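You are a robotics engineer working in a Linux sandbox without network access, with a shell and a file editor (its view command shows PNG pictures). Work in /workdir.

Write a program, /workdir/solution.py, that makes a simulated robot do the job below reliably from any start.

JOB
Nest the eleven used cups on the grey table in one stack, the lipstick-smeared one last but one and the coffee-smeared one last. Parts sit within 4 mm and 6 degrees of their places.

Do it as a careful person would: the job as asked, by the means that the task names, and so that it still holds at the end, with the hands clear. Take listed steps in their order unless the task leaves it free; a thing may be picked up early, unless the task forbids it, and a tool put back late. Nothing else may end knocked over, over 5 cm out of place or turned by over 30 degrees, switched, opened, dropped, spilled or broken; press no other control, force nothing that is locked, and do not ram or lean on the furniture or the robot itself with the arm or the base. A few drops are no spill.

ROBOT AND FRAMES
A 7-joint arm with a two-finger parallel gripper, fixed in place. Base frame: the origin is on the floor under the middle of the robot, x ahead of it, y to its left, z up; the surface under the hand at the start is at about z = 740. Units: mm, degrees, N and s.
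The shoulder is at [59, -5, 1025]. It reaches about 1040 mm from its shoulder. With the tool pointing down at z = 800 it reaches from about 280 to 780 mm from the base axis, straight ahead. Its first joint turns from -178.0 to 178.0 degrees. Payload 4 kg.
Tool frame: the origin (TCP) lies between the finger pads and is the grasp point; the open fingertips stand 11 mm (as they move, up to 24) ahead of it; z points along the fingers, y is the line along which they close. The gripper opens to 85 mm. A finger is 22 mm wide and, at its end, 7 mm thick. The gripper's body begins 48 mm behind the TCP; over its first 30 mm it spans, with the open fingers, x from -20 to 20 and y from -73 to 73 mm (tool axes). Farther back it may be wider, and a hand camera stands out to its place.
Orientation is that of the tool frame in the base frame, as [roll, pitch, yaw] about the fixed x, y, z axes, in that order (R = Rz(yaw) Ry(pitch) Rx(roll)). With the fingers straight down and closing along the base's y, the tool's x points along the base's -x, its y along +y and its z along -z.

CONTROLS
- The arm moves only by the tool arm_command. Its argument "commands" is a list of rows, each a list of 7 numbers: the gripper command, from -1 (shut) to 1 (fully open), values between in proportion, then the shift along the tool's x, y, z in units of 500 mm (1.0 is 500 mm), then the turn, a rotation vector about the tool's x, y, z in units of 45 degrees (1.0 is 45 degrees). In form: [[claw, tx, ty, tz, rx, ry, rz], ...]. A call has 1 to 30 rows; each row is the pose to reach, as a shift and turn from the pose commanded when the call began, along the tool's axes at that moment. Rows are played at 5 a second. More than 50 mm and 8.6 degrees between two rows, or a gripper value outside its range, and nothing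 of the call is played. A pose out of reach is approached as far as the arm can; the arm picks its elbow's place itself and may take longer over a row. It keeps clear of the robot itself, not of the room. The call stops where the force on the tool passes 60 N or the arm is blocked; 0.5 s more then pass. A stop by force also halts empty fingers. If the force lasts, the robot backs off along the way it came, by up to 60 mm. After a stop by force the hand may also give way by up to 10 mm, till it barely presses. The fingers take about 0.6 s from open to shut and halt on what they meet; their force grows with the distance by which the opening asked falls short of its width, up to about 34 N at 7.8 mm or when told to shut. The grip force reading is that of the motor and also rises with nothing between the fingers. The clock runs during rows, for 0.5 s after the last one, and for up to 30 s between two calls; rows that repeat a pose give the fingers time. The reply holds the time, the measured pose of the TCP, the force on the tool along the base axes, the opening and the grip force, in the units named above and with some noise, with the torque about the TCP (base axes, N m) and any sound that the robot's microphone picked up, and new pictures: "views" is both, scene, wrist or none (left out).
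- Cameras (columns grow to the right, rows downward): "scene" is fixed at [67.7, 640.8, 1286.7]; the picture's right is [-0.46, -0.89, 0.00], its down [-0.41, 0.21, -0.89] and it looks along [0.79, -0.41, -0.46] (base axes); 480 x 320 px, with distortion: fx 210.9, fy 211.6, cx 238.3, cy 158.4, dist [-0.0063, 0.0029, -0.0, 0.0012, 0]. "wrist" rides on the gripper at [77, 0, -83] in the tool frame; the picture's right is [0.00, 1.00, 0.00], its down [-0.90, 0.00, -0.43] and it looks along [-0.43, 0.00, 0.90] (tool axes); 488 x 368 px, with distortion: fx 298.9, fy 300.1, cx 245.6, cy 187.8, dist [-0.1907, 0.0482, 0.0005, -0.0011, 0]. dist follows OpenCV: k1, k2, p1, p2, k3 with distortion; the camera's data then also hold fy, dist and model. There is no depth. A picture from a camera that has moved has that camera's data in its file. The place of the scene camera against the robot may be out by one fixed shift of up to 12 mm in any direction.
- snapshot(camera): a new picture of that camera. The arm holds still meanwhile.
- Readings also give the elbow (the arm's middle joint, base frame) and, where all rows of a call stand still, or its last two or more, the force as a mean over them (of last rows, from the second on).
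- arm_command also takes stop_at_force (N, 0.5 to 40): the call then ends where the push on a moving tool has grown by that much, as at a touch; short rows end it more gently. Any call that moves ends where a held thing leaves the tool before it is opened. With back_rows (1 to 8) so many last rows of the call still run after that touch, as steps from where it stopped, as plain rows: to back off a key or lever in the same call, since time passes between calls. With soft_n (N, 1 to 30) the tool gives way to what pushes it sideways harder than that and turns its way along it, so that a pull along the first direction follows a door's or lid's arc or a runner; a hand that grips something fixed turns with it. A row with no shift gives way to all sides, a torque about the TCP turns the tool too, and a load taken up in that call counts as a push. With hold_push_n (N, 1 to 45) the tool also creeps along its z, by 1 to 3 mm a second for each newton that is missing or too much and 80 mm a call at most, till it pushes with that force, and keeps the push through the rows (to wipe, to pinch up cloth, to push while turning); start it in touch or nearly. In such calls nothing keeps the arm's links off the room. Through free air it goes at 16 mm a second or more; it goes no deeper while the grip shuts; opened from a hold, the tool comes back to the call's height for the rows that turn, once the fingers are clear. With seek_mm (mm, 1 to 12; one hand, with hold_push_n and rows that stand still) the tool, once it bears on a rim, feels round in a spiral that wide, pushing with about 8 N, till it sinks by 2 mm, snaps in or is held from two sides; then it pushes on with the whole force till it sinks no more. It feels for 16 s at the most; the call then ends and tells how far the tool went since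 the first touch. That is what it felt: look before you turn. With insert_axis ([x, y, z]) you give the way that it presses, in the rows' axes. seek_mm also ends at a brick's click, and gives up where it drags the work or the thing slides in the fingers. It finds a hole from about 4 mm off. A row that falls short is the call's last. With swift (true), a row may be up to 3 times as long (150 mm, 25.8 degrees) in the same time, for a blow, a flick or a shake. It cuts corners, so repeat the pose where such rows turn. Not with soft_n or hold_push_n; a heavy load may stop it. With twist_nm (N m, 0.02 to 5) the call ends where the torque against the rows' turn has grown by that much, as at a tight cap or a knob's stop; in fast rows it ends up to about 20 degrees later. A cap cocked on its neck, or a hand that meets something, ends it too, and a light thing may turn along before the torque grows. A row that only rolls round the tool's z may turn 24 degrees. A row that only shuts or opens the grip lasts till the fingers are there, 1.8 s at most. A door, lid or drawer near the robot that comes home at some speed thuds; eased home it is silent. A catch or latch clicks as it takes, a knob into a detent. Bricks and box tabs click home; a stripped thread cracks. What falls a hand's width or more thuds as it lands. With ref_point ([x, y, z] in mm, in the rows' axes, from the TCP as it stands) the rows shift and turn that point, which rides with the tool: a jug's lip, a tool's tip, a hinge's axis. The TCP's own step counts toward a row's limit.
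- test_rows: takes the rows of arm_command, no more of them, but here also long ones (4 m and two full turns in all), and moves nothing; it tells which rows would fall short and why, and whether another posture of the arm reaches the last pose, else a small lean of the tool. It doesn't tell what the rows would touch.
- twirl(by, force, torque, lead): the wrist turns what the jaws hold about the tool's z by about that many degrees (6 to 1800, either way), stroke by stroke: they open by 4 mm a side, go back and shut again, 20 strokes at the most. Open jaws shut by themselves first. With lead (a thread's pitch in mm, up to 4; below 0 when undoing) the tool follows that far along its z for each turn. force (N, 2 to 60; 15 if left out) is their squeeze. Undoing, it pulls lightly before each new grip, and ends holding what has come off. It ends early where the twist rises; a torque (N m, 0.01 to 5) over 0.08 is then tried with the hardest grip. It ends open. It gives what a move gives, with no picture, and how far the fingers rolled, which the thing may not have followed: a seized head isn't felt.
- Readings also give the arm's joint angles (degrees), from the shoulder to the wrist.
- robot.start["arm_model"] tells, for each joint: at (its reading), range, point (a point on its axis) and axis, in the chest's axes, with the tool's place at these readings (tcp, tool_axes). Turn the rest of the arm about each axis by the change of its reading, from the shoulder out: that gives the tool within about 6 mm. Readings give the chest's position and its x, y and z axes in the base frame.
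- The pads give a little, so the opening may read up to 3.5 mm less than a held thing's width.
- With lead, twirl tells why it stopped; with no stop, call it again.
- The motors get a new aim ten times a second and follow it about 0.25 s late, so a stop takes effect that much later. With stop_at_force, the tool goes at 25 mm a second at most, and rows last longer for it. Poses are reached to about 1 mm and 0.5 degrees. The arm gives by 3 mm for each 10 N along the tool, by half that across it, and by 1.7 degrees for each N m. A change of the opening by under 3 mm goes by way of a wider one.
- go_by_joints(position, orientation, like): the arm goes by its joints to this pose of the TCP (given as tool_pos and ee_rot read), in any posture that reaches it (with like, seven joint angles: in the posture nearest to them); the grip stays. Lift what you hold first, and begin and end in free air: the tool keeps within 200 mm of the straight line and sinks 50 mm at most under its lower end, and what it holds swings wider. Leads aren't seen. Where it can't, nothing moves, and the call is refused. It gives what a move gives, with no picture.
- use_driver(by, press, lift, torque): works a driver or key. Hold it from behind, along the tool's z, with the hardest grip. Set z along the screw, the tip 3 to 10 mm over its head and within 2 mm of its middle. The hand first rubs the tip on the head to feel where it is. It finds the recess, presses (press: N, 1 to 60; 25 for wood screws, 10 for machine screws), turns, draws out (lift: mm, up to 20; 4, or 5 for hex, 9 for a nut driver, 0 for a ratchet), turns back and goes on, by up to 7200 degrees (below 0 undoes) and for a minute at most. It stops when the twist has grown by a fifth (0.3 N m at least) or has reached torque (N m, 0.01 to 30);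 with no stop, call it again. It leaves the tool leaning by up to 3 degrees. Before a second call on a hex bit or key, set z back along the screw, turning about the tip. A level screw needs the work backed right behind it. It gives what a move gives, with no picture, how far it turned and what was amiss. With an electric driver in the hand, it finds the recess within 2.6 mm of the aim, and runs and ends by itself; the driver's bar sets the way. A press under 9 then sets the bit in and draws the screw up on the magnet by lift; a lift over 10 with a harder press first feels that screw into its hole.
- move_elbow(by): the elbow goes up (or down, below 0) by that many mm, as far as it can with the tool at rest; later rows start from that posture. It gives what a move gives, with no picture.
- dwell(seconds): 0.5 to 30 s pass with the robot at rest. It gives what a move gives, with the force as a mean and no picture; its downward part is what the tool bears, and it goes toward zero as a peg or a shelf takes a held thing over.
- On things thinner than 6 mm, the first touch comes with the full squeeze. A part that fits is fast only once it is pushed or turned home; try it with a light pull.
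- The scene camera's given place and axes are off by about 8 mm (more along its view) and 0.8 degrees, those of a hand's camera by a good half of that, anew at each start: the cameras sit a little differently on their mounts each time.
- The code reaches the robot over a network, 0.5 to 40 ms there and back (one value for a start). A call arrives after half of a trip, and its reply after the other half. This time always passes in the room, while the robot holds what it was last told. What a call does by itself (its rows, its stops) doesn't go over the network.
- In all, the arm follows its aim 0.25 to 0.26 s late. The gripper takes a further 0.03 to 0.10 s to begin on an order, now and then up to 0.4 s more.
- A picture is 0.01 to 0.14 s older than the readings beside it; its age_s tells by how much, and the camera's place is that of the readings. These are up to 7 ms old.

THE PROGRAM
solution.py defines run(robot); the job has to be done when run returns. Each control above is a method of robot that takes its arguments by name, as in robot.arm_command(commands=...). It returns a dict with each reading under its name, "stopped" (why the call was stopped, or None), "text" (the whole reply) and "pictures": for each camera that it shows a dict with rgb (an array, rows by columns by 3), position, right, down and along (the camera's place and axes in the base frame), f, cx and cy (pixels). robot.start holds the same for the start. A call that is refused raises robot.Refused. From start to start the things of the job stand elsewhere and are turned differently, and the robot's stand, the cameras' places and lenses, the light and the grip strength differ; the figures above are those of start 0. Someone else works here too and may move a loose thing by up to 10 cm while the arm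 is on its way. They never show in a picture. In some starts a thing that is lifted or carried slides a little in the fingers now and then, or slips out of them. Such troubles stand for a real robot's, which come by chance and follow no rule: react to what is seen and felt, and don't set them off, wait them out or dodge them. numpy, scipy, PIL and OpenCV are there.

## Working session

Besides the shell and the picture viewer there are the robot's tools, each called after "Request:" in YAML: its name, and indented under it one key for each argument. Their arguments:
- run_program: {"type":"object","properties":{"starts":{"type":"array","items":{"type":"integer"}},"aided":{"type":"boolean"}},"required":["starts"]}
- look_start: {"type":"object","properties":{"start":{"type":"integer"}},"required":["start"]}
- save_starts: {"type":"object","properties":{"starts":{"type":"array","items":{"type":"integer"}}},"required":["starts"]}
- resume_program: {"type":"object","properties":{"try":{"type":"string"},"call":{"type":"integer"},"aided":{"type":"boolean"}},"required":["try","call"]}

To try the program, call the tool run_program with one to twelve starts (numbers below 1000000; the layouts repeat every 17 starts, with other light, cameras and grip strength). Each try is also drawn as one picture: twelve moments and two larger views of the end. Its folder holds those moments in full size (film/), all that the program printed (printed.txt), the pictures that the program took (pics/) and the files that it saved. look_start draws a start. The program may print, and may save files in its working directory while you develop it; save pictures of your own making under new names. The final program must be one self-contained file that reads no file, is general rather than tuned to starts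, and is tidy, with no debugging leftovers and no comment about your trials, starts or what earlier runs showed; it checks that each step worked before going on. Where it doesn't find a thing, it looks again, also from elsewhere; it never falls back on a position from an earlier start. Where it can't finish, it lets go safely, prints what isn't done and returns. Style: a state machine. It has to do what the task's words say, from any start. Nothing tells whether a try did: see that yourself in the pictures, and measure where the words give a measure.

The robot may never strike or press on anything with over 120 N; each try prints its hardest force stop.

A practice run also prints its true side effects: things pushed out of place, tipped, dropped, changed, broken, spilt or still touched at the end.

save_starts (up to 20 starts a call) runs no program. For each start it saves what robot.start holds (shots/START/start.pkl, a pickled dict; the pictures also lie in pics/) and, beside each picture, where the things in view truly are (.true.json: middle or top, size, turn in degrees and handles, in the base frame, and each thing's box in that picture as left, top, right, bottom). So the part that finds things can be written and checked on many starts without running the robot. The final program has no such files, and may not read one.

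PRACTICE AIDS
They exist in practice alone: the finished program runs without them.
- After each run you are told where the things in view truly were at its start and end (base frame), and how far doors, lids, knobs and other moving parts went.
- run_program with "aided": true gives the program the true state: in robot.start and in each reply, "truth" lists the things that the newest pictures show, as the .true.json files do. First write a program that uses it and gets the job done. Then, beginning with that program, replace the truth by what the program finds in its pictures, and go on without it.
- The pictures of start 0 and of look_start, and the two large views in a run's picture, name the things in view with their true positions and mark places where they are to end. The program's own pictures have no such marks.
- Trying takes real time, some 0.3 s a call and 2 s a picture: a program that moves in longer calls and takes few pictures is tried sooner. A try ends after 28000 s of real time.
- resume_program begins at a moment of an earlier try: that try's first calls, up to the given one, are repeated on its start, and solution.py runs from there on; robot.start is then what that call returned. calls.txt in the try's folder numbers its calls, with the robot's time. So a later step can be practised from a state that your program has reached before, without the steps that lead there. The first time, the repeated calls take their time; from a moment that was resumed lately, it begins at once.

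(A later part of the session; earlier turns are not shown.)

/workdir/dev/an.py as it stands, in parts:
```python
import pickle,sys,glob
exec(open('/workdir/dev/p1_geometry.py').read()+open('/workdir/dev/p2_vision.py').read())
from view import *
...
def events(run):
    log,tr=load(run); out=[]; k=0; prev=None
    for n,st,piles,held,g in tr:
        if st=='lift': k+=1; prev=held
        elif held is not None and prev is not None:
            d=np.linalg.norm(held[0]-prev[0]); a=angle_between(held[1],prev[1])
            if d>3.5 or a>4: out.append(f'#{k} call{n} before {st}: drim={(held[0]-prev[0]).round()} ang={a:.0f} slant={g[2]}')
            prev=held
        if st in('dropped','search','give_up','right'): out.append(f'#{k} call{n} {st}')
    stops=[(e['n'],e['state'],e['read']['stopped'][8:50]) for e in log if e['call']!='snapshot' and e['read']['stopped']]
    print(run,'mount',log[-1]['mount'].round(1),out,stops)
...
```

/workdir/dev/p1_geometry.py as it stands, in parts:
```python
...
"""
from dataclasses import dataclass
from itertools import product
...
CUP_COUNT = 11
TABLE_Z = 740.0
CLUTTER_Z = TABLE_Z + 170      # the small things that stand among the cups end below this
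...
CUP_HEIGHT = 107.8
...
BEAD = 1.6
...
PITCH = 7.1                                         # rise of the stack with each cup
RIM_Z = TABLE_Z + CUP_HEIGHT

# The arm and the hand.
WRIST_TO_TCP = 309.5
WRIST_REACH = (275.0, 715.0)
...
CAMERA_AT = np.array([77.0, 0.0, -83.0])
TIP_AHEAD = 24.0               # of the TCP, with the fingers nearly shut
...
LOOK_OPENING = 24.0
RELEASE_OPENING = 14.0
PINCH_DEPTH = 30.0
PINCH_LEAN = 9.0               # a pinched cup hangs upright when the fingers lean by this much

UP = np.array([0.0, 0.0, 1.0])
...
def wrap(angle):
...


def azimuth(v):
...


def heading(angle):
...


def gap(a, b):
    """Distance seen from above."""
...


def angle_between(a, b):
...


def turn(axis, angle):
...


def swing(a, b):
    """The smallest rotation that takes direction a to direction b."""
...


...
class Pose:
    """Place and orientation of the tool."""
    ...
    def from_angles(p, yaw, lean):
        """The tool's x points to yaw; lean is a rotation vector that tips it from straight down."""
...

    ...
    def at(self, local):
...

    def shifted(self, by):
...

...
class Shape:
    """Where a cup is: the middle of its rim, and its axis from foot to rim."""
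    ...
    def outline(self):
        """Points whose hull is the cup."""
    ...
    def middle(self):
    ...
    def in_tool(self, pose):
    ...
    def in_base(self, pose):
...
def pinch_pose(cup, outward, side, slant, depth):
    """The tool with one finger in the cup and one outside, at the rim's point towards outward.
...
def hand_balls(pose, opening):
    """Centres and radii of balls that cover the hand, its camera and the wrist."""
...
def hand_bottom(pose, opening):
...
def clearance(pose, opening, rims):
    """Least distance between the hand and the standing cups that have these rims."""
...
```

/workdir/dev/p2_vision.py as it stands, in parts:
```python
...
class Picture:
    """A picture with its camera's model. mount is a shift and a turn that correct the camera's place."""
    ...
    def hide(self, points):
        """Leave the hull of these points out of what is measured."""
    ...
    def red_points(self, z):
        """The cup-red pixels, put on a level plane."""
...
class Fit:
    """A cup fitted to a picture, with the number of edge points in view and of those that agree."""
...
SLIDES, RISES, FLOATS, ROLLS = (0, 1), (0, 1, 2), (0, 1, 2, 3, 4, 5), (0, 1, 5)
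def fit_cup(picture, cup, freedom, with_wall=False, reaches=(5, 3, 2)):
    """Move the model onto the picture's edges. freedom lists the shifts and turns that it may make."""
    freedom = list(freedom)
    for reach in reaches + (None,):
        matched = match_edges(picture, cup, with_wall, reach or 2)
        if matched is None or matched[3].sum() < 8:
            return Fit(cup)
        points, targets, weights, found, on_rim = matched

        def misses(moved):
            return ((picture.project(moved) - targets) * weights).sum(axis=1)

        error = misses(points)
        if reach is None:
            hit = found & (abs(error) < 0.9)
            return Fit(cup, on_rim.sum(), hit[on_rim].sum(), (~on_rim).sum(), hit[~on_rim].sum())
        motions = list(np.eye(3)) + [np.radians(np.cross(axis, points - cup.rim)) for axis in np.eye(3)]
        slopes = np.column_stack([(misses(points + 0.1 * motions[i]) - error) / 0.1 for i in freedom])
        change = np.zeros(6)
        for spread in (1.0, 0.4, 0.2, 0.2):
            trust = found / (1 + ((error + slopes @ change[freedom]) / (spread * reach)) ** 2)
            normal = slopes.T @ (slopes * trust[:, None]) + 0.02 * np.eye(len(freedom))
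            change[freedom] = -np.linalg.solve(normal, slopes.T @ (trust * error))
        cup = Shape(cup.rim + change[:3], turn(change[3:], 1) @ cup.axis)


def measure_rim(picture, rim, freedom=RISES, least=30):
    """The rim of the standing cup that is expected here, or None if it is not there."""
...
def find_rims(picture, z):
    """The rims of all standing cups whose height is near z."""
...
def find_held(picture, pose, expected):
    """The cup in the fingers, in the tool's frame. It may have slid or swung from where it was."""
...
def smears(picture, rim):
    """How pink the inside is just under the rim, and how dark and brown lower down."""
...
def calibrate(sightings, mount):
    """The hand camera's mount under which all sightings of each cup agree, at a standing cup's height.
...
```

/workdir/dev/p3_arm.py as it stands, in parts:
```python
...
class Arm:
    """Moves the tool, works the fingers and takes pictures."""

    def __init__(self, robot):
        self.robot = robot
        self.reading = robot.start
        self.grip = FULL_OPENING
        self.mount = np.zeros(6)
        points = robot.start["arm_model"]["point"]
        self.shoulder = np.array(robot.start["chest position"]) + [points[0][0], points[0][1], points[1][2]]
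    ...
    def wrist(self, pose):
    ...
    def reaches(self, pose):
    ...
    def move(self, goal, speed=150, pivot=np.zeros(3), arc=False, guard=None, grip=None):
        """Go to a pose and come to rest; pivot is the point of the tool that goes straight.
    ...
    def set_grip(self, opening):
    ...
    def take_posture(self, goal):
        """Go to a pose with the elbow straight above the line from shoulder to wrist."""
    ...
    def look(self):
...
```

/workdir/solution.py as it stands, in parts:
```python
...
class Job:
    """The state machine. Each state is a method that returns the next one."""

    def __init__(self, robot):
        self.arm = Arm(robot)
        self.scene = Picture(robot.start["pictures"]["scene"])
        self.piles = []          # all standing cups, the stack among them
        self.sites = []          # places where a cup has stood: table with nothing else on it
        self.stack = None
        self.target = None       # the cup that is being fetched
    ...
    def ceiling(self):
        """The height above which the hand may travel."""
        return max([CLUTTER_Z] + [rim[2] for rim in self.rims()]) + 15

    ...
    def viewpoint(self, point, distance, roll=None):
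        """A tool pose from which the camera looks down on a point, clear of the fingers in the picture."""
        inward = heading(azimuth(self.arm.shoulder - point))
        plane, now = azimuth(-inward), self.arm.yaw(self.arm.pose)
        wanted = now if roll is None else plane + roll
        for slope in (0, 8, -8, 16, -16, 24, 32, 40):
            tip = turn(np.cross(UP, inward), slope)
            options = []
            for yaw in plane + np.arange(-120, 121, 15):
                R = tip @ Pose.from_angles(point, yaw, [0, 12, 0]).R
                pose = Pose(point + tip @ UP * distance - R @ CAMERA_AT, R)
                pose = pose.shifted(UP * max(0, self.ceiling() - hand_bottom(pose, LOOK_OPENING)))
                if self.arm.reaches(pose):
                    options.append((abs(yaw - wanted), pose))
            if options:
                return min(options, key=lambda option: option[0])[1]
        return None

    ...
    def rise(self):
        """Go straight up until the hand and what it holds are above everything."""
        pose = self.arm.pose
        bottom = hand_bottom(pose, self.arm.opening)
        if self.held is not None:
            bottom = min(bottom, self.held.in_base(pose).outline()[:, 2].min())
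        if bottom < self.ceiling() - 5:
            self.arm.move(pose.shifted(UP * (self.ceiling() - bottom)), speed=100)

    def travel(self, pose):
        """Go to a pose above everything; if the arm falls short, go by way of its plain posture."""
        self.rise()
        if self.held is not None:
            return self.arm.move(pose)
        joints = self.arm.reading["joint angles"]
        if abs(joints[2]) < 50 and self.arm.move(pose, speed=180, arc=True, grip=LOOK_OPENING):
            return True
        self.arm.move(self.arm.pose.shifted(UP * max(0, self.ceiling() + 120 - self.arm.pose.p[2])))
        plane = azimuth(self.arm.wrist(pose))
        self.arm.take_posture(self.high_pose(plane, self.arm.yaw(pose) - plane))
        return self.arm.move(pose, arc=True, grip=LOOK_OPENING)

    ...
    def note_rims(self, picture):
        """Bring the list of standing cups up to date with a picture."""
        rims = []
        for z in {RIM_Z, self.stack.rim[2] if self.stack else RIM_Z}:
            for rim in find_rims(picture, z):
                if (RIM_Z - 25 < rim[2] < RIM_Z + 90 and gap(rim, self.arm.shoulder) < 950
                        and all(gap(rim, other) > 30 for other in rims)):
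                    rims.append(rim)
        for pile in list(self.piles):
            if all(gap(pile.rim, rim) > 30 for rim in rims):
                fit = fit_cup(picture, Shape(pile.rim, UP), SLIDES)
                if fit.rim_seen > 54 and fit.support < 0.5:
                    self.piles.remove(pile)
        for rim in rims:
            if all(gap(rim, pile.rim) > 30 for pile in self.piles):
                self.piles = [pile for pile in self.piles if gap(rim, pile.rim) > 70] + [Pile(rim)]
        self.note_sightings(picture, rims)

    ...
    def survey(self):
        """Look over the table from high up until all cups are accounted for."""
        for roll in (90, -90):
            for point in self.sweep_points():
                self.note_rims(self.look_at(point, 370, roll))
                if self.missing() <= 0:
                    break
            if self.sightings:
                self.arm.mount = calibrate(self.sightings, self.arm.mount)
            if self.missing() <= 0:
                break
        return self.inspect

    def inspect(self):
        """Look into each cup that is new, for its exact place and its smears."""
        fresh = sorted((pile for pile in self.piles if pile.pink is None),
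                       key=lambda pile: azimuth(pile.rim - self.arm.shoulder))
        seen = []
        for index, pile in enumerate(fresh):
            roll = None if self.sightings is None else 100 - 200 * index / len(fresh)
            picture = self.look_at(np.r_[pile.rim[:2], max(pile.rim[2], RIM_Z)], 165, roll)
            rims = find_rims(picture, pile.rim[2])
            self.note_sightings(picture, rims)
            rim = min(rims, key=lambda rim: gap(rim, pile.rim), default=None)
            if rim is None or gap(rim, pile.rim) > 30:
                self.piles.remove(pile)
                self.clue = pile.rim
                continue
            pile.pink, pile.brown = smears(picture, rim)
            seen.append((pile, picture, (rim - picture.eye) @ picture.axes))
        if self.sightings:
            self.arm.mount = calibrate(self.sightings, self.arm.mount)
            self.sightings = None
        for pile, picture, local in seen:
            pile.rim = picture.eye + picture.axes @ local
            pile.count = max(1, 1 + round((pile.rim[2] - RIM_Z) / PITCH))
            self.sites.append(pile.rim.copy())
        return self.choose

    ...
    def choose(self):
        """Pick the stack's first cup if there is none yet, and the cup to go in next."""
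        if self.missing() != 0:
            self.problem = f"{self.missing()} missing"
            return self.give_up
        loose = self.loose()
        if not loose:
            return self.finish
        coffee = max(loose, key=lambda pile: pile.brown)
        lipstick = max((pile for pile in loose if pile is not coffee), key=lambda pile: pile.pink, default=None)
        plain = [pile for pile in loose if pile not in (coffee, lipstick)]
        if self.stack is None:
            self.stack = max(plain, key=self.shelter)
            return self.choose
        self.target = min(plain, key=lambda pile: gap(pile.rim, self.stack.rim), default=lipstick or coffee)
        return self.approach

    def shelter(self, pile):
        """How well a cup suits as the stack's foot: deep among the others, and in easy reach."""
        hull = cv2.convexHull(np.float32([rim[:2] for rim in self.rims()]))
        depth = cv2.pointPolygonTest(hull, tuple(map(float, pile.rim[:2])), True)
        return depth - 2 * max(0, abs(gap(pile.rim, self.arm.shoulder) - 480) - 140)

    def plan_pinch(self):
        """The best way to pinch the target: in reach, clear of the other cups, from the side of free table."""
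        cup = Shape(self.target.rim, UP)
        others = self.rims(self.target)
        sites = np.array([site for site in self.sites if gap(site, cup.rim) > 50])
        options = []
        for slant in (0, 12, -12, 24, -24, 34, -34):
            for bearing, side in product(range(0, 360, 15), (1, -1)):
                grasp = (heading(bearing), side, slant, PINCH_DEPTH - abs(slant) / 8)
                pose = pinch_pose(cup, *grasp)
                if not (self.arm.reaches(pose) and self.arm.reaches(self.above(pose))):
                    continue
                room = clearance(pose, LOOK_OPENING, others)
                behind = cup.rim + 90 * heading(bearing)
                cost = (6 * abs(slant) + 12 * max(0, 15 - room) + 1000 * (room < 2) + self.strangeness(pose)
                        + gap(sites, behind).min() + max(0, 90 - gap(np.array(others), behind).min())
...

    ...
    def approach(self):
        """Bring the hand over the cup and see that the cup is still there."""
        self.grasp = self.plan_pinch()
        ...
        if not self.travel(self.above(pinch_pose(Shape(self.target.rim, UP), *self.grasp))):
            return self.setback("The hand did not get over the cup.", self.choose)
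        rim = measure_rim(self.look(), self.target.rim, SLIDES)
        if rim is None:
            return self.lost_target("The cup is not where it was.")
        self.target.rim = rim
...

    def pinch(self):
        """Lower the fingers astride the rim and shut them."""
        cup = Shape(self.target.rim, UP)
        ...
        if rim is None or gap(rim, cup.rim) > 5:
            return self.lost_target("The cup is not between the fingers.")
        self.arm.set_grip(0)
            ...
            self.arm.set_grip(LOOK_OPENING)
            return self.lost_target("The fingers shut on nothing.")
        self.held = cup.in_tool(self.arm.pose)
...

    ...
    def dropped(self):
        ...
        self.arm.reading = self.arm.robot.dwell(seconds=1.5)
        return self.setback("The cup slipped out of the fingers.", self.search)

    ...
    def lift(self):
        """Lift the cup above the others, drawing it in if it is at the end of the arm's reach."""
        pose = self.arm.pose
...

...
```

```bash
cd /workdir/dev && cp p4_job.py old_p4_007.py && python3 - <<'E'
import re
s=open('p2_vision.py').read()
s=s.replace('''        if matched is None or matched[3].sum() < 8:
            return Fit(cup)
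        points, targets, weights, found, on_rim = matched
''','''        if matched is None:
            return Fit(cup)
        points, targets, weights, found, on_rim = matched
        if found.sum() < 8:
            return Fit(cup, rim_seen=on_rim.sum(), wall_seen=(~on_rim).sum())
''')
open('p2_vision.py','w').write(s)
s=open('p1_geometry.py').read()
s=s.replace('''RIM_Z = TABLE_Z + CUP_HEIGHT
''','''RIM_Z = TABLE_Z + CUP_HEIGHT
LEAST_PINK = 0.10                                   # what counts as a smear of lipstick
LEAST_BROWN = 0.21                                  # and of coffee
''')
s=s.replace('''RELEASE_OPENING = 14.0
''','''RELEASE_OPENING = 14.0
PRESS_OPENING = 73.0           # a fingertip over either side of a rim
EMPTY_OPENING = 2.0            # shut fingers that read less hold nothing
''')
open('p1_geometry.py','w').write(s)
E
cat > p4_job.py <<'E'
# --------------------------------------------------------------------------------------- job

@dataclass(eq=False)
class Pile:
    """One standing cup, or several in each other. rim and the smears are those of the top one."""
    rim: np.ndarray
    count: int = 1
    pink: float = 0.0
    brown: float = 0.0
    examined: bool = False

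    def settle(self, rim):
        """Take on a measured rim, whose height tells how many cups there are."""
        self.count = max(1, 1 + round((rim[2] - RIM_Z) / PITCH))
        self.rim = np.r_[rim[:2], RIM_Z + PITCH * (self.count - 1)]


class Job:
    """The state machine. Each state is a method that returns the next one."""

    def __init__(self, robot):
        self.arm = Arm(robot)
        self.scene = Picture(robot.start["pictures"]["scene"])
        self.piles = []          # all standing cups, the stack among them
        self.sites = []          # places where a cup has stood: table with nothing else on it
        self.views = []          # the looks that are left in the search under way
        self.sightings = []      # what the camera is calibrated from; None once that is done
        self.stack = None
        self.stack_seen = False  # from higher up, since the cup in hand was lifted
        self.levels = {}         # the smears seen on top of the stack at each of its heights
        self.target = None       # the cup that is being fetched
        self.grasp = None        # how it is to be pinched
        self.held = None         # its shape in the tool's frame, while it is in the fingers
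        self.yaw = None          # of the hand, as the cup is put in
        self.setbacks = Counter()
        self.problem = None

    def run(self):
        state = self.prepare
        while state is not None:
            try:
                state = state()
            except self.arm.robot.Refused as refusal:
                state = self.report if self.problem else self.fail(f"A call was refused: {refusal}")

    def fail(self, problem):
        self.problem = problem
        return self.withdraw

    def setback(self, what, state, patience=12):
        """Go on with that state, unless the same thing has gone wrong too often."""
        self.setbacks[what] += 1
        if self.setbacks[what] > patience:
            return self.fail(what)
        print(what)
        return state

    # ---- what is known

    def loose(self):
        return [pile for pile in self.piles if pile is not self.stack]

    def rims(self, but_at=None):
        return [pile.rim for pile in self.piles if but_at is None or gap(pile.rim, but_at) > 30]

    def missing(self):
        return CUP_COUNT - sum(pile.count for pile in self.piles)

    def ceiling(self):
        """The height above which the hand may travel."""
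        return max([CLUTTER_Z] + [rim[2] for rim in self.rims()]) + 15

    def carry_floor(self):
        """The height above which a cup may be carried: lower among the cups' first places than elsewhere."""
        strayed = any(gap(self.sites[:CUP_COUNT], pile.rim).min() > 30 for pile in (self.target, self.stack))
        return max([CLUTTER_Z if strayed else RIM_Z] + [rim[2] for rim in self.rims()]) + 26

    def crowding(self, pose, opening, place):
        """The cost of having the hand here, at work on that place: for being near other cups, and for
        low parts that stick out from the cups' sites to where other things may stand."""
        room = clearance(pose, opening, self.rims(but_at=place))
        centres, radii = hand_balls(pose, opening)
        outside = gap(centres[:, None], np.array(self.sites)[None]).min(axis=1) + radii - 70
        low = np.where(centres[:, 2] - radii < CLUTTER_Z, 1.0, 0.1)
        return 12 * max(0, 15 - room) + 1000 * (room < 2) + np.maximum(outside, 0) @ low

    # ---- moving about

    def bottom(self, pose):
        """The lowest point of the hand and of what it holds."""
        cup = np.inf if self.held is None else self.held.in_base(pose).outline()[:, 2].min()
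        return min(cup, hand_bottom(pose, max(self.arm.grip, LOOK_OPENING)))

    def above(self, pose, floor=None):
        return pose.shifted(UP * ((floor or self.ceiling()) - self.bottom(pose)))

    def rise(self, floor=None):
        """Go straight up until the hand and what it holds are above everything."""
        goal = self.above(self.arm.pose, floor)
        if goal.p[2] > self.arm.pose.p[2] + 5:
            self.arm.move(goal, speed=100)

    def travel(self, pose):
        """Go to a pose above everything; if the arm falls short, go by way of its plain posture."""
        self.rise()
        if self.held is not None:
            return self.arm.move(pose)
        if abs(self.arm.reading["joint angles"][2]) < 50 and self.arm.move(pose, 180, arc=True, grip=LOOK_OPENING):
            return True
        self.rise(self.ceiling() + 95)
        plane = azimuth(self.arm.wrist(pose))
        self.arm.take_posture(self.high_pose(plane, self.arm.yaw(pose) - plane))
        return self.arm.move(pose, arc=True, grip=LOOK_OPENING)

    def high_pose(self, plane, roll):
        place = self.arm.shoulder + 450 * heading(plane)
        return Pose.from_angles(np.r_[place[:2], TABLE_Z + 400], plane + roll, np.zeros(3))

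    # ---- looking

    def viewpoint(self, point, distance, roll):
        """A tool pose from which the camera looks down on a point, clear of the fingers in the picture."""
        inward = heading(azimuth(self.arm.shoulder - point))
        plane = azimuth(-inward)
        wanted = self.arm.yaw(self.arm.pose) if roll is None else plane + roll
        for slope in (0, 8, -8, 16, -16, 24, 32, 40):
            tip = turn(np.cross(UP, inward), slope)
            options = []
            for yaw in plane + np.arange(-120, 121, 15):
                R = tip @ Pose.from_angles(point, yaw, [0, 12, 0]).R
                pose = Pose(point + tip @ UP * distance - R @ CAMERA_AT, R)
                pose = pose.shifted(UP * max(0, self.ceiling() - self.bottom(pose)))
                if self.arm.reaches(pose):
                    options.append((abs(yaw - wanted), pose))
            if options:
                return min(options, key=lambda option: option[0])[1]
        return None

    def look_at(self, point, distance, roll=None):
        pose = self.viewpoint(point, distance, roll)
        if pose is not None:
            self.travel(pose)
        picture = self.arm.look()
        if self.held is not None:
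            picture.hide(self.held.in_base(self.arm.pose).outline())
        return picture

    def sweep(self):
        """Looks from high up along an arc round the robot, first where the scene picture has the most red."""
        red = self.scene.red_points(TABLE_Z + CUP_HEIGHT / 2)
        points = [np.r_[(self.arm.shoulder + 530 * heading(plane))[:2], RIM_Z] for plane in range(-120, 121, 20)]
        points.sort(key=lambda point: -np.sum(gap(red, point) < 250))
        return [(point, 370, roll) for roll in (90, -90) for point in points]

    def note_rims(self, picture):
        """Bring the list of standing cups up to date with a picture."""
        rims = []
        for z in {RIM_Z, self.stack.rim[2] if self.stack else RIM_Z}:
            for rim in find_rims(picture, z):
                if (RIM_Z - 25 < rim[2] < RIM_Z + 100 and gap(rim, self.arm.shoulder) < 950
                        and all(gap(rim, other) > 30 for other in rims)):
                    rims.append(rim)
        for pile in list(self.piles):
            if all(gap(pile.rim, rim) > 30 for rim in rims):
                fit = fit_cup(picture, Shape(pile.rim, UP), SLIDES)
                if fit.rim_seen > 54 and fit.support < 0.4:
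                    self.piles.remove(pile)
        for rim in rims:
            if all(gap(rim, pile.rim) > 30 for pile in self.piles):
                self.piles = [pile for pile in self.piles if gap(rim, pile.rim) > 70] + [Pile(rim)]
        self.note_sightings(picture, rims)

    def note_sightings(self, picture, rims):
        if self.sightings is not None:
            self.sightings += [(picture, (rim - picture.eye) @ picture.axes) for rim in rims]

    def look_into(self, pile, roll=None):
        """Look straight into a pile for its smears. Gives the sighting of its rim, or None if it is gone."""
        picture = self.look_at(np.r_[pile.rim[:2], max(pile.rim[2], RIM_Z)], 165, roll)
        for rise in (0, 14, -14, 28):
            rims = find_rims(picture, pile.rim[2] + rise)
            near = [rim for rim in rims if gap(rim, pile.rim) < 30 and rim[2] > RIM_Z - 25]
            if near:
                self.note_sightings(picture, rims)
                pile.pink, pile.brown = smears(picture, near[0])
                pile.examined = True
                pile.settle(near[0])
                return picture, (near[0] - picture.eye) @ picture.axes
        self.piles.remove(pile)
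        self.plan_search(pile.rim)
        return None

    def plan_search(self, clue):
        """Plan to look around the place where a cup was lost, and then over the whole table."""
        self.views = [(np.r_[clue[:2], RIM_Z], 300, roll) for roll in (None, 90, -90, 0)] + self.sweep()

    def lose(self, what, clue):
        """A cup is not where it should be. It may have gone into one of the piles near by."""
        self.plan_search(clue)
        for pile in self.piles:
            pile.examined &= bool(gap(pile.rim, clue) > 85)
        return self.setback(what, self.search)

    def measure_held(self):
        """Look at the cup in the fingers. Gives the picture with the cup hidden, or None if it is not seen."""
        for lift in (0, 30):
            if lift:
                self.arm.move(self.arm.pose.shifted(UP * lift))
            if self.arm.opening < EMPTY_OPENING:
                break
            picture = self.arm.look()
            held = find_held(picture, self.arm.pose, self.held)
            if held is not None:
                self.held = held
                picture.hide(held.in_base(self.arm.pose).outline())
                return picture
        return None

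    # ---- taking and placing

    def plan_pinch(self):
        """The best way to pinch the target: in reach, clear of the other cups, from the side of free table."""
        cup = Shape(self.target.rim, UP)
        others = np.array(self.rims(but_at=cup.rim))
        sites = np.array([site for site in self.sites if gap(site, cup.rim) > 50])
        options = []
        for slant, bearing, side in product((0, 12, -12, 24, -24, 34, -34), range(0, 360, 15), (1, -1)):
            grasp = (heading(bearing), side, slant, PINCH_DEPTH - abs(slant) / 8)
            pose = pinch_pose(cup, *grasp)
            if self.arm.reaches(pose) and self.arm.reaches(self.above(pose)):
                behind = cup.rim + 90 * heading(bearing)
                cost = (6 * abs(slant) + self.crowding(pose, LOOK_OPENING, cup.rim)
                        + gap(sites, behind).min() + max(0, 90 - gap(others, behind).min())
                        + 0.1 * abs(self.arm.yaw(pose) - self.arm.yaw(self.arm.pose)))
                options.append((cost, grasp))
        return min(options, key=lambda option: option[0])[1] if options else None

    def seat(self):
        return self.stack.rim + UP * (PITCH + 2)

    def resting(self, rim, yaw):
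        """The tool pose with the held cup upright and its rim here, or as near as the fingertips allow."""
        R = Pose.from_angles(np.zeros(3), yaw, np.zeros(3)).R @ swing(self.held.axis, -UP)
        pose = Pose(rim - R @ self.held.rim, R)
        tips = pose.at(list(product((-11, 11), (-10, 10), [TIP_AHEAD])))
        under = max((pile.rim[2] for pile in self.piles if gap(pile.rim, rim) < 30), default=TABLE_Z)
        return pose.shifted(UP * max(0, under + BEAD + 3 - tips[:, 2].min()))

    def hovering(self, rim, yaw):
        return self.above(self.resting(rim, yaw), self.carry_floor())

    def plan_yaw(self, rim):
        """The yaw at which the hand best fits when it brings the cup's rim to this place."""
        now = self.arm.yaw(self.arm.pose)
        options = []
        for yaw in now + np.arange(-180, 180, 10):
            pose = self.resting(rim, yaw)
            if self.arm.reaches(pose) and self.arm.reaches(self.hovering(rim, yaw)):
                cost = self.crowding(pose, RELEASE_OPENING, rim) + 0.5 * abs(self.arm.yaw(pose) - now)
                options.append((cost, yaw))
        return min(options)[1] if options else None

    def bring_over(self, rim, yaw):
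        self.rise(self.carry_floor() - 5)
        return self.arm.move(self.hovering(rim, yaw), speed=120, pivot=self.held.middle())

    def stand_on_table(self):
        """Stand the held cup on the nearest free site, or else lower it where it is, and let it go."""
        here = self.held.in_base(self.arm.pose).rim
        free = [np.r_[site[:2], RIM_Z + 1] for site in self.sites if np.all(gap(self.rims(), site) > 88)]
        for rim in sorted(free, key=lambda rim: gap(rim, here)):
            yaw = self.plan_yaw(rim)
            if yaw is not None:
                self.bring_over(rim, yaw)
                break
        self.arm.move(self.above(self.arm.pose, TABLE_Z + 1), guard=2.5)
        self.arm.set_grip(LOOK_OPENING)
        self.held = None

    # ---- states: finding the cups

    def prepare(self):
        self.arm.move(self.arm.pose.shifted(UP * max(0, TABLE_Z + 380 - self.arm.pose.p[2])), grip=LOOK_OPENING)
        self.views = self.sweep()
        self.arm.take_posture(self.high_pose(azimuth(self.views[0][0] - self.arm.shoulder), 90))
        return self.survey

    def survey(self):
        """Look over the table from high up until all cups are accounted for."""
        for view in self.views[:len(self.views) // 2]:
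            self.views.pop(0)
            self.note_rims(self.look_at(*view))
            if self.missing() <= 0:
                break
        if not self.sightings:
            return self.fail("No cup is found.")
        self.arm.mount = calibrate(self.sightings, self.arm.mount)
        return self.inspect

    def inspect(self):
        """Look into each cup that is new, for its exact place and its smears."""
        fresh = sorted((pile for pile in self.piles if not pile.examined),
                       key=lambda pile: azimuth(pile.rim - self.arm.shoulder))
        rolls = np.linspace(100, -100, len(fresh)) if len(fresh) > 3 else [None] * 3
        seen = [(pile, self.look_into(pile, roll)) for pile, roll in zip(fresh, rolls)]
        if self.sightings:
            self.arm.mount = calibrate(self.sightings, self.arm.mount)
            self.sightings = None
        for pile, sighting in seen:
            if sighting is not None:
                picture, local = sighting
                pile.settle(picture.eye + picture.axes @ local)
                self.sites.append(pile.rim)
        return self.choose

    def search(self):
        """Take the next look for the cups that are missing."""
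        if not self.views:
            return self.fail(f"{self.missing()} of the cups cannot be found standing on the table.")
        self.note_rims(self.look_at(*self.views.pop(0)))
        return self.inspect

    def choose(self):
        """Pick the stack's first cup if there is none yet, and the cup to go in next."""
        if self.missing() > 0:
            return self.search
        tallest = max(self.piles, key=lambda pile: pile.count)
        if tallest.count > 1:
            self.stack = tallest
            self.levels[tallest.count] = tallest.pink, tallest.brown
        loose = self.loose()
        if not loose:
            return self.withdraw
        coffee = max(loose, key=lambda pile: pile.brown)
        lipstick = max((pile for pile in loose if pile is not coffee), key=lambda pile: pile.pink, default=None)
        plain = [pile for pile in loose if pile not in (coffee, lipstick)]
        if self.stack in self.piles:
            self.target = min(plain, key=lambda pile: gap(pile.rim, self.stack.rim), default=lipstick or coffee)
            return self.approach
        if coffee.brown < LEAST_BROWN or lipstick.pink < LEAST_PINK:
            for pile in loose:
                pile.examined = False
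            return self.setback("The two smeared cups are not told from the others.", self.inspect, patience=2)
        self.stack = max(plain, key=self.shelter)
        return self.choose

    def shelter(self, pile):
        """How well a cup suits as the stack's foot: deep among the others, and in easy reach."""
        hull = cv2.convexHull(np.float32([rim[:2] for rim in self.rims()]))
        depth = cv2.pointPolygonTest(hull, tuple(map(float, pile.rim[:2])), True)
        return depth - 2 * max(0, abs(gap(pile.rim, self.arm.shoulder) - 480) - 140)

    # ---- states: one cup into the stack

    def approach(self):
        """Bring the hand over the cup and see that the cup is still there."""
        self.grasp = self.plan_pinch()
        if self.grasp is None:
            return self.fail("A cup stands out of reach.")
        if not self.travel(self.above(pinch_pose(Shape(self.target.rim, UP), *self.grasp))):
            return self.setback("The hand did not get over the cup.", self.approach, patience=5)
        rim = measure_rim(self.arm.look(), self.target.rim, SLIDES)
        if rim is None:
            self.piles.remove(self.target)
            return self.lose("The cup is not where it was.", self.target.rim)
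        self.target.rim = rim
        return self.pinch

    def pinch(self):
        """Lower the fingers astride the rim and shut them."""
        cup = Shape(self.target.rim, UP)
        arrived = self.arm.move(pinch_pose(cup, *self.grasp), guard=3)
        rim = measure_rim(self.arm.look(), cup.rim, SLIDES, least=15) if arrived else None
        self.piles.remove(self.target)
        if rim is None or gap(rim, cup.rim) > 5:
            return self.lose("The cup is not between the fingers.", cup.rim)
        self.arm.set_grip(0)
        if self.arm.opening < EMPTY_OPENING:
            self.arm.set_grip(LOOK_OPENING)
            return self.lose("The fingers shut on nothing.", cup.rim)
        self.held = cup.in_tool(self.arm.pose)
        self.stack_seen = False
        return self.lift

    def lift(self):
        """Lift the cup above the others, drawing it in if it is at the end of the arm's reach."""
        goal = self.above(self.arm.pose, self.carry_floor())
        inward = heading(azimuth(self.arm.shoulder - goal.p))
        goals = (goal.shifted(inward * by) for by in range(0, 80, 5))
        self.arm.move(next(filter(self.arm.reaches, goals), goal), speed=80)
        return self.carry if self.measure_held() else self.unsure

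    def carry(self):
        """Bring the cup upright over the stack."""
        self.yaw = self.plan_yaw(self.seat())
        if self.yaw is None:
            return self.setback("The cup cannot go into the stack as it is held.", self.put_down, patience=4)
        self.bring_over(self.seat(), self.yaw)
        return self.aim

    def aim(self):
        """See that the cup hangs true, and that the stack is under it."""
        picture = self.measure_held()
        if picture is None:
            return self.unsure
        cup = self.held.in_base(self.arm.pose)
        if gap(cup.middle(), self.stack.rim) > 4 or angle_between(cup.axis, UP) > 3:
            return self.setback("The cup does not hang true over the stack.", self.carry, patience=30)
        rim = measure_rim(picture, self.stack.rim, SLIDES, least=14)
        if self.stack_seen or (rim is not None and gap(rim, self.stack.rim) < 4):
            return self.insert
        return self.find_stack

    def find_stack(self):
        """The stack is hidden by the cup in hand or has been moved: look for it from higher up."""
        others = self.rims(but_at=self.stack.rim)
        for roll in (None, 90, 0, -90):
            picture = self.look_at(self.stack.rim, 280, roll)
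            if self.arm.opening < EMPTY_OPENING:
                return self.unsure
            rims = [measure_rim(picture, np.r_[rim[:2], self.stack.rim[2]], SLIDES)
                    for rim in find_rims(picture, self.stack.rim[2])
                    if gap(rim, self.stack.rim) < 150 and all(gap(rim, other) > 40 for other in others)]
            if len(rims) == 1 and rims[0] is not None:
                self.stack.rim = rims[0]
                self.stack_seen = True
                return self.carry
        self.stack.examined = False
        return self.setback("The stack is not seen.", self.put_down, patience=4)

    def insert(self):
        """Lower the cup into the stack, and let it go if the stack is seen to hide its lower part."""
        self.stack_seen = False
        goal = self.resting(self.seat(), self.yaw)
        self.arm.move(self.hovering(self.seat(), self.yaw), pivot=self.held.middle())
        if self.arm.opening > EMPTY_OPENING:
            self.arm.move(goal, guard=2.5)
        if self.arm.opening < EMPTY_OPENING:
            return self.unsure
        fit = fit_cup(self.arm.look(), self.held.in_base(self.arm.pose), FLOATS, True, reaches=())
        if self.arm.pose.p[2] > goal.p[2] + 15 or fit.wall_hits > 0.55 * fit.wall_seen:
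            return self.setback("The cup did not go into the stack.", self.carry, patience=6)
        self.arm.set_grip(RELEASE_OPENING)
        self.held = None
        self.stack.settle(self.stack.rim + UP * PITCH * self.target.count)
        return self.check

    def check(self):
        """See that the stack has grown by the cup, and that the cup sits fully in it."""
        count = self.stack.count
        self.plan_search(self.stack.rim)
        self.look_into(self.stack)
        if self.stack.count <= count:
            return self.choose
        self.rise()
        self.stack.settle(self.stack.rim - UP * PITCH * (self.stack.count - count))
        return self.setback("The cup sits too high in the stack.", self.press, patience=5)

    # ---- states: when things go wrong, and the end

    def press(self):
        """Push the top cup home, with a fingertip on either side of its rim."""
        place, now = self.stack.rim + UP * 12, self.arm.yaw(self.arm.pose)
        poses = [Pose.from_angles(place, now + by, np.zeros(3)) for by in range(-180, 180, 15)]
        pose = min(poses, key=lambda pose: self.crowding(pose, PRESS_OPENING, place) + 1e4 * (not self.arm.reaches(pose)))
        if self.arm.move(pose.shifted(UP * 90), grip=PRESS_OPENING):
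            self.arm.move(pose, guard=4)
        return self.check

    def unsure(self):
        """The cup is not seen in the fingers: it has slipped out, or it hangs in a way that is not known."""
        if self.arm.opening > EMPTY_OPENING:
            return self.setback("The cup is not made out in the fingers.", self.put_down, patience=4)
        clue = self.held.in_base(self.arm.pose).middle()
        self.held = None
        return self.lose("The cup slipped out of the fingers.", clue)

    def put_down(self):
        """Stand the cup on the table, to start on it afresh."""
        self.stand_on_table()
        self.plan_search(self.arm.pose.p)
        return self.search

    def withdraw(self):
        """Leave nothing in the fingers, and take the hand up and clear."""
        if self.held is not None:
            self.stand_on_table()
        self.rise(self.ceiling() + 80)
        return self.report

    def report(self):
        nested = self.stack.count if self.stack in self.piles else 0
        pink, brown = self.levels.get(CUP_COUNT - 1, (0, 0))[0], self.levels.get(CUP_COUNT, (0, 0))[1]
        if self.problem:
            print(f"Not done: {nested} of the {CUP_COUNT} cups are in the stack. {self.problem}")
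        elif pink < LEAST_PINK or brown < LEAST_BROWN:
            print("Not done: the cups are nested, but the smears are not seen on the last two.")
        else:
            print("The cups are nested in one stack, the lipstick one last but one and the coffee one last.")


def run(robot):
    Job(robot).run()
E
sed -i 's/^from dataclasses import dataclass/from collections import Counter\nfrom dataclasses import dataclass/' p1_geometry.py
cat p1_geometry.py p2_vision.py p3_arm.py p4_job.py wrap.py > ../solution.py; python3 -c "import ast;ast.parse(open('/workdir/solution.py').read())"; python3 -m pyflakes ../solution.py 2>&1 | head
```

```text
python3.13: No module named pyflakes
```

```bash
cd /workdir/dev && python3 - <<'E'
s=open('p4_job.py').read()
s=s.replace('''        self.piles.remove(pile)
        self.plan_search(pile.rim)
        return None
''','''        self.piles.remove(pile)
        return None
''')
s=s.replace('''        rolls = np.linspace''','''        if fresh and gap(fresh[-1].rim, self.arm.pose.p) < gap(fresh[0].rim, self.arm.pose.p):
            fresh.reverse()
        rolls = np.linspace''')
open('p4_job.py','w').write(s)
s=open('an.py').read()
s=s.replace("('dropped','search','give_up','right')","('dropped','unsure','search','give_up','find_stack','put_down','press','right')")
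s=s.replace("if d>3.5 or a>4:","if d>7 or a>4:")
open('an.py','w').write(s)
E
cat > build.sh <<'E'
#!/bin/sh
# usage: build.sh [extra files]   (dev build);  build.sh final
cd /workdir/dev
if [ "$1" = final ]; then cat p1_geometry.py p2_vision.py p3_arm.py p4_job.py > ../solution.py
else cat p1_geometry.py p2_vision.py p3_arm.py p4_job.py wrap.py "$@" > ../solution.py; fi
python3 -m py_compile ../solution.py
E
chmod +x build.sh; ./build.sh
```

```text
(no output)
```

Request:
run_program:
  starts: [8,10,11,13,14,15,16]
  aided: true

```text
start 8: the program ran to its end; ended at 344 s after 197 calls; force stops 0; side effects: none; picture: runs/008_start8/film.png
truly, at the start (base frame, mm): white-banded paper cup middle [488.0, 353.0, 794.0], turned 41.0 degrees; white-banded paper cup middle [460.0, 234.0, 794.0], turned 90.0 degrees; white-banded paper cup middle [734.0, -66.0, 794.0], turned 147.0 degrees; white-banded paper cup middle [549.0, 146.0, 794.0], turned 180.0 degrees; white-banded paper cup middle [505.0, 483.0, 794.0], turned -132.0 degrees; white-banded paper cup middle [637.0, 57.0, 794.0], turned -90.0 degrees; white-banded paper cup middle [750.0, 82.0, 794.0], turned -45.0 degrees; white-banded paper cup middle [372.0, 322.0, 794.0], turned 0.0 degrees; white-banded paper cup middle [645.0, 580.0, 794.0], turned -112.0 degrees; lipstick-smeared banded cup middle [661.0, 170.0, 794.0], turned -15.0 degrees; coffee-smeared banded cup middle [573.0, 259.0, 794.0], turned -15.0 degrees
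truly, at the end (base frame, mm): white-banded paper cup middle [483.0, 354.0, 794.0], turned 39.0 degrees; white-banded paper cup middle [484.0, 354.0, 851.0], turned 147.0 degrees; white-banded paper cup middle [483.0, 354.0, 822.0], turned -179.0 degrees; white-banded paper cup middle [483.0, 354.0, 815.0], turned -153.0 degrees; white-banded paper cup middle [484.0, 354.0, 836.0], turned -89.0 degrees; white-banded paper cup middle [484.0, 354.0, 844.0], turned -45.0 degrees; white-banded paper cup middle [483.0, 354.0, 829.0], turned -104.0 degrees; lipstick-smeared banded cup middle [484.0, 354.0, 858.0], turned -17.0 degrees; coffee-smeared banded cup middle [484.0, 355.0, 865.0], turned -16.0 degrees; red dripper lid middle [617.0, 390.0, 757.0], turned 135.0 degrees; menu sign middle [688.0, 281.0, 776.0], turned 135.0 degrees; teal dripper lid middle [697.0, 471.0, 757.0], turned 135.0 degrees; coffee glass middle [739.0, 357.0, 781.0], turned 135.0 degrees; square post middle [753.0, 216.0, 815.0], turned 135.0 degrees; parts holder middle [728.0, 240.0, 752.0], turned 135.0 degrees
The cups are nested in one stack, the lipstick one last but one and the coffee one last.

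start 10: the program ran to its end; ended at 350 s after 195 calls; force stops 0; side effects: none; picture: runs/008_start10/film.png
truly, at the start (base frame, mm): white-banded paper cup middle [453.0, 381.0, 794.0], turned 46.0 degrees; white-banded paper cup middle [460.0, 234.0, 794.0], turned 90.0 degrees; white-banded paper cup middle [739.0, -63.0, 794.0], turned 139.0 degrees; white-banded paper cup middle [549.0, 146.0, 794.0], turned -180.0 degrees; white-banded paper cup middle [524.0, 472.0, 794.0], turned -139.0 degrees; white-banded paper cup middle [637.0, 57.0, 794.0], turned -90.0 degrees; white-banded paper cup middle [769.0, 63.0, 794.0], turned -45.0 degrees; white-banded paper cup middle [372.0, 322.0, 794.0], turned 0.0 degrees; white-banded paper cup middle [618.0, 559.0, 794.0], turned 16.0 degrees; lipstick-smeared banded cup middle [661.0, 170.0, 794.0], turned -15.0 degrees; coffee-smeared banded cup middle [541.0, 281.0, 794.0], turned -39.0 degrees
truly, at the end (base frame, mm): coffee-smeared banded cup middle [454.0, 381.0, 865.0], turned -39.0 degrees; red dripper lid middle [617.0, 390.0, 757.0], turned 135.0 degrees; teal dripper lid middle [697.0, 471.0, 757.0], turned 135.0 degrees; menu sign middle [688.0, 281.0, 776.0], turned 135.0 degrees; coffee glass middle [739.0, 357.0, 781.0], turned 135.0 degrees
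The cups are nested in one stack, the lipstick one last but one and the coffee one last.

start 11: the program ran to its end; ended at 332 s after 191 calls; force stops 0; side effects: none; picture: runs/008_start11/film.png
truly, at the start (base frame, mm): white-banded paper cup middle [415.0, 208.0, 794.0], turned 42.0 degrees; white-banded paper cup middle [390.0, 93.0, 794.0], turned 90.0 degrees; white-banded paper cup middle [759.0, -154.0, 794.0], turned 110.0 degrees; white-banded paper cup middle [478.0, 4.0, 794.0], turned 180.0 degrees; white-banded paper cup middle [457.0, 325.0, 794.0], turned -130.0 degrees; white-banded paper cup middle [549.0, -106.0, 794.0], turned -31.0 degrees; white-banded paper cup middle [678.0, -58.0, 794.0], turned -43.0 degrees; white-banded paper cup middle [301.0, 181.0, 794.0], turned 0.0 degrees; white-banded paper cup middle [525.0, 417.0, 794.0], turned 28.0 degrees; lipstick-smeared banded cup middle [590.0, 29.0, 794.0], turned -15.0 degrees; coffee-smeared banded cup middle [502.0, 117.0, 794.0], turned -15.0 degrees; red dripper lid middle [546.0, 249.0, 757.0], turned 135.0 degrees; teal dripper lid middle [627.0, 329.0, 757.0], turned 135.0 degrees
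truly, at the end (base frame, mm): white-banded paper cup middle [416.0, 207.0, 794.0], turned 42.0 degrees; white-banded paper cup middle [415.0, 207.0, 808.0], turned 138.0 degrees; white-banded paper cup middle [415.0, 207.0, 851.0], turned 111.0 degrees; white-banded paper cup middle [415.0, 207.0, 822.0], turned -179.0 degrees; white-banded paper cup middle [415.0, 207.0, 815.0], turned -131.0 degrees; white-banded paper cup middle [415.0, 207.0, 836.0], turned -33.0 degrees; white-banded paper cup middle [415.0, 207.0, 844.0], turned -38.0 degrees; white-banded paper cup middle [415.0, 207.0, 801.0], turned -3.0 degrees; white-banded paper cup middle [415.0, 207.0, 829.0], turned 9.0 degrees; lipstick-smeared banded cup middle [415.0, 208.0, 858.0], turned -7.0 degrees; coffee-smeared banded cup middle [415.0, 208.0, 865.0], turned -13.0 degrees; red dripper lid middle [546.0, 249.0, 757.0], turned 135.0 degrees; menu sign middle [617.0, 139.0, 776.0], turned 135.0 degrees; coffee glass middle [668.0, 216.0, 781.0], turned 135.0 degrees; teal dripper lid middle [627.0, 329.0, 757.0], turned 135.0 degrees; square post middle [682.0, 74.0, 815.0], turned 135.0 degrees
The cups are nested in one stack, the lipstick one last but one and the coffee one last.

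start 13: the program ran to its end; ended at 343 s after 193 calls; force stops 0; side effects: none; picture: runs/008_start13/film.png
truly, at the start (base frame, mm): white-banded paper cup middle [433.0, 198.0, 794.0], turned 37.0 degrees; white-banded paper cup middle [425.0, 57.0, 794.0], turned 90.0 degrees; white-banded paper cup middle [690.0, -208.0, 794.0], turned 135.0 degrees; white-banded paper cup middle [513.0, -31.0, 794.0], turned 180.0 degrees; white-banded paper cup middle [478.0, 320.0, 794.0], turned -131.0 degrees; white-banded paper cup middle [602.0, -120.0, 794.0], turned -90.0 degrees; white-banded paper cup middle [709.0, -86.0, 794.0], turned -47.0 degrees; white-banded paper cup middle [337.0, 146.0, 794.0], turned 0.0 degrees; white-banded paper cup middle [573.0, 401.0, 794.0], turned 36.0 degrees; lipstick-smeared banded cup middle [626.0, -6.0, 794.0], turned -15.0 degrees; coffee-smeared banded cup middle [510.0, 113.0, 794.0], turned -32.0 degrees; square post middle [718.0, 39.0, 815.0], turned 135.0 degrees; square post middle [757.0, 0.0, 815.0], turned 135.0 degrees; menu sign middle [653.0, 104.0, 776.0], turned 135.0 degrees; parts holder middle [693.0, 63.0, 752.0], turned 135.0 degrees
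truly, at the end (base frame, mm): white-banded paper cup middle [432.0, 198.0, 794.0], turned 37.0 degrees; white-banded paper cup middle [432.0, 199.0, 815.0], turned 93.0 degrees; white-banded paper cup middle [432.0, 199.0, 851.0], turned 135.0 degrees; white-banded paper cup middle [432.0, 199.0, 822.0], turned -177.0 degrees; white-banded paper cup middle [432.0, 199.0, 808.0], turned -174.0 degrees; white-banded paper cup middle [432.0, 199.0, 836.0], turned -90.0 degrees; white-banded paper cup middle [432.0, 199.0, 844.0], turned -45.0 degrees; white-banded paper cup middle [432.0, 199.0, 801.0], turned -26.0 degrees; white-banded paper cup middle [432.0, 199.0, 829.0], turned 35.0 degrees; lipstick-smeared banded cup middle [432.0, 199.0, 858.0], turned -15.0 degrees; coffee-smeared banded cup middle [432.0, 199.0, 865.0], turned -30.0 degrees; red dripper lid middle [581.0, 213.0, 757.0], turned 135.0 degrees; menu sign middle [653.0, 104.0, 776.0], turned 135.0 degrees; teal dripper lid middle [662.0, 294.0, 757.0], turned 135.0 degrees; coffee glass middle [704.0, 180.0, 781.0], turned 135.0 degrees
The cups are nested in one stack, the lipstick one last but one and the coffee one last.

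start 14: the program ran to its end; ended at 346 s after 196 calls; force stops 0; side effects: none; picture: runs/008_start14/film.png
truly, at the start (base frame, mm): white-banded paper cup middle [438.0, -47.0, 794.0], turned 0.0 degrees; white-banded paper cup middle [341.0, -110.0, 794.0], turned 45.0 degrees; white-banded paper cup middle [338.0, -468.0, 794.0], turned -2.0 degrees; white-banded paper cup middle [341.0, -235.0, 794.0], turned 135.0 degrees; white-banded paper cup middle [541.0, 3.0, 794.0], turned 177.0 degrees; white-banded paper cup middle [314.0, -363.0, 794.0], turned 89.0 degrees; white-banded paper cup middle [441.0, -440.0, 794.0], turned -96.0 degrees; white-banded paper cup middle [341.0, 15.0, 794.0], turned -45.0 degrees; white-banded paper cup middle [680.0, 26.0, 794.0], turned -15.0 degrees; lipstick-smeared banded cup middle [438.0, -297.0, 794.0], turned -60.0 degrees; coffee-smeared banded cup middle [438.0, -172.0, 794.0], turned -60.0 degrees; red dripper lid middle [562.0, -110.0, 757.0], turned 90.0 degrees; menu sign middle [535.0, -238.0, 776.0], turned 90.0 degrees; coffee glass middle [625.0, -220.0, 781.0], turned 90.0 degrees; square post middle [535.0, -330.0, 815.0], turned 90.0 degrees; teal dripper lid middle [676.0, -110.0, 757.0], turned 90.0 degrees
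truly, at the end (base frame, mm): white-banded paper cup middle [438.0, -48.0, 794.0], turned 0.0 degrees; white-banded paper cup middle [438.0, -48.0, 815.0], turned 53.0 degrees; white-banded paper cup middle [438.0, -48.0, 851.0], turned -1.0 degrees; white-banded paper cup middle [438.0, -48.0, 822.0], turned 133.0 degrees; white-banded paper cup middle [438.0, -48.0, 801.0], turned 172.0 degrees; white-banded paper cup middle [438.0, -48.0, 836.0], turned 95.0 degrees; white-banded paper cup middle [438.0, -48.0, 844.0], turned -96.0 degrees; white-banded paper cup middle [438.0, -48.0, 808.0], turned -44.0 degrees; white-banded paper cup middle [438.0, -48.0, 829.0], turned -4.0 degrees; lipstick-smeared banded cup middle [438.0, -48.0, 858.0], turned -61.0 degrees; coffee-smeared banded cup middle [438.0, -48.0, 865.0], turned -61.0 degrees; red dripper lid middle [562.0, -110.0, 757.0], turned 90.0 degrees; menu sign middle [535.0, -238.0, 776.0], turned 90.0 degrees; coffee glass middle [625.0, -220.0, 781.0], turned 90.0 degrees; teal dripper lid middle [676.0, -110.0, 757.0], turned 90.0 degrees; square post middle [535.0, -330.0, 815.0], turned 90.0 degrees
The cups are nested in one stack, the lipstick one last but one and the coffee one last.

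start 15: the program ran to its end; ended at 357 s after 202 calls; force stops 0; side effects: none; picture: runs/008_start15/film.png
truly, at the start (base frame, mm): white-banded paper cup middle [335.0, 365.0, 794.0], turned 48.0 degrees; white-banded paper cup middle [319.0, 234.0, 794.0], turned 90.0 degrees; white-banded paper cup middle [664.0, -14.0, 794.0], turned 147.0 degrees; white-banded paper cup middle [407.0, 146.0, 794.0], turned 180.0 degrees; white-banded paper cup middle [396.0, 459.0, 794.0], turned -140.0 degrees; white-banded paper cup middle [496.0, 57.0, 794.0], turned -90.0 degrees; white-banded paper cup middle [606.0, 93.0, 794.0], turned -43.0 degrees; white-banded paper cup middle [231.0, 322.0, 794.0], turned 0.0 degrees; white-banded paper cup middle [513.0, 572.0, 794.0], turned 44.0 degrees; lipstick-smeared banded cup middle [520.0, 170.0, 794.0], turned -15.0 degrees; coffee-smeared banded cup middle [431.0, 259.0, 794.0], turned -15.0 degrees; red dripper lid middle [475.0, 390.0, 757.0], turned 135.0 degrees; menu sign middle [547.0, 281.0, 776.0], turned 135.0 degrees
truly, at the end (base frame, mm): coffee-smeared banded cup middle [335.0, 367.0, 865.0], turned -18.0 degrees; red dripper lid middle [475.0, 390.0, 757.0], turned 135.0 degrees; menu sign middle [547.0, 281.0, 776.0], turned 135.0 degrees; teal dripper lid middle [556.0, 471.0, 757.0], turned 135.0 degrees; coffee glass middle [598.0, 357.0, 781.0], turned 135.0 degrees; square post middle [612.0, 216.0, 815.0], turned 135.0 degrees; parts holder middle [587.0, 240.0, 752.0], turned 135.0 degrees
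The cup is not between the fingers.
The cups are nested in one stack, the lipstick one last but one and the coffee one last.

start 16: the program ran to its end; ended at 331 s after 193 calls; force stops 0; side effects: none; picture: runs/008_start16/film.png
truly, at the start (base frame, mm): white-banded paper cup middle [432.0, 331.0, 794.0], turned 46.0 degrees; white-banded paper cup middle [425.0, 199.0, 794.0], turned 90.0 degrees; white-banded paper cup middle [771.0, -50.0, 794.0], turned 136.0 degrees; white-banded paper cup middle [513.0, 110.0, 794.0], turned 180.0 degrees; white-banded paper cup middle [487.0, 425.0, 794.0], turned -140.0 degrees; white-banded paper cup middle [602.0, 22.0, 794.0], turned -90.0 degrees; white-banded paper cup middle [714.0, 47.0, 794.0], turned -45.0 degrees; white-banded paper cup middle [333.0, 290.0, 794.0], turned 4.0 degrees; white-banded paper cup middle [568.0, 508.0, 794.0], turned 27.0 degrees; lipstick-smeared banded cup middle [626.0, 135.0, 794.0], turned -15.0 degrees; coffee-smeared banded cup middle [537.0, 223.0, 794.0], turned -15.0 degrees; red dripper lid middle [581.0, 355.0, 757.0], turned 135.0 degrees; menu sign middle [653.0, 245.0, 776.0], turned 135.0 degrees
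truly, at the end (base frame, mm): white-banded paper cup middle [432.0, 331.0, 794.0], turned 47.0 degrees; white-banded paper cup middle [432.0, 332.0, 815.0], turned 146.0 degrees; white-banded paper cup middle [432.0, 332.0, 851.0], turned 135.0 degrees; white-banded paper cup middle [432.0, 332.0, 829.0], turned 179.0 degrees; white-banded paper cup middle [432.0, 332.0, 808.0], turned -144.0 degrees; white-banded paper cup middle [432.0, 332.0, 836.0], turned -90.0 degrees; white-banded paper cup middle [432.0, 332.0, 844.0], turned -45.0 degrees; white-banded paper cup middle [432.0, 331.0, 801.0], turned 6.0 degrees; white-banded paper cup middle [432.0, 332.0, 822.0], turned 8.0 degrees; lipstick-smeared banded cup middle [432.0, 332.0, 858.0], turned -15.0 degrees; coffee-smeared banded cup middle [432.0, 332.0, 865.0], turned -15.0 degrees; red dripper lid middle [581.0, 355.0, 757.0], turned 135.0 degrees; menu sign middle [653.0, 245.0, 776.0], turned 135.0 degrees; teal dripper lid middle [662.0, 435.0, 757.0], turned 135.0 degrees; coffee glass middle [704.0, 322.0, 781.0], turned 135.0 degrees; square post middle [718.0, 180.0, 815.0], turned 135.0 degrees
The cups are nested in one stack, the lipstick one last but one and the coffee one last.
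```

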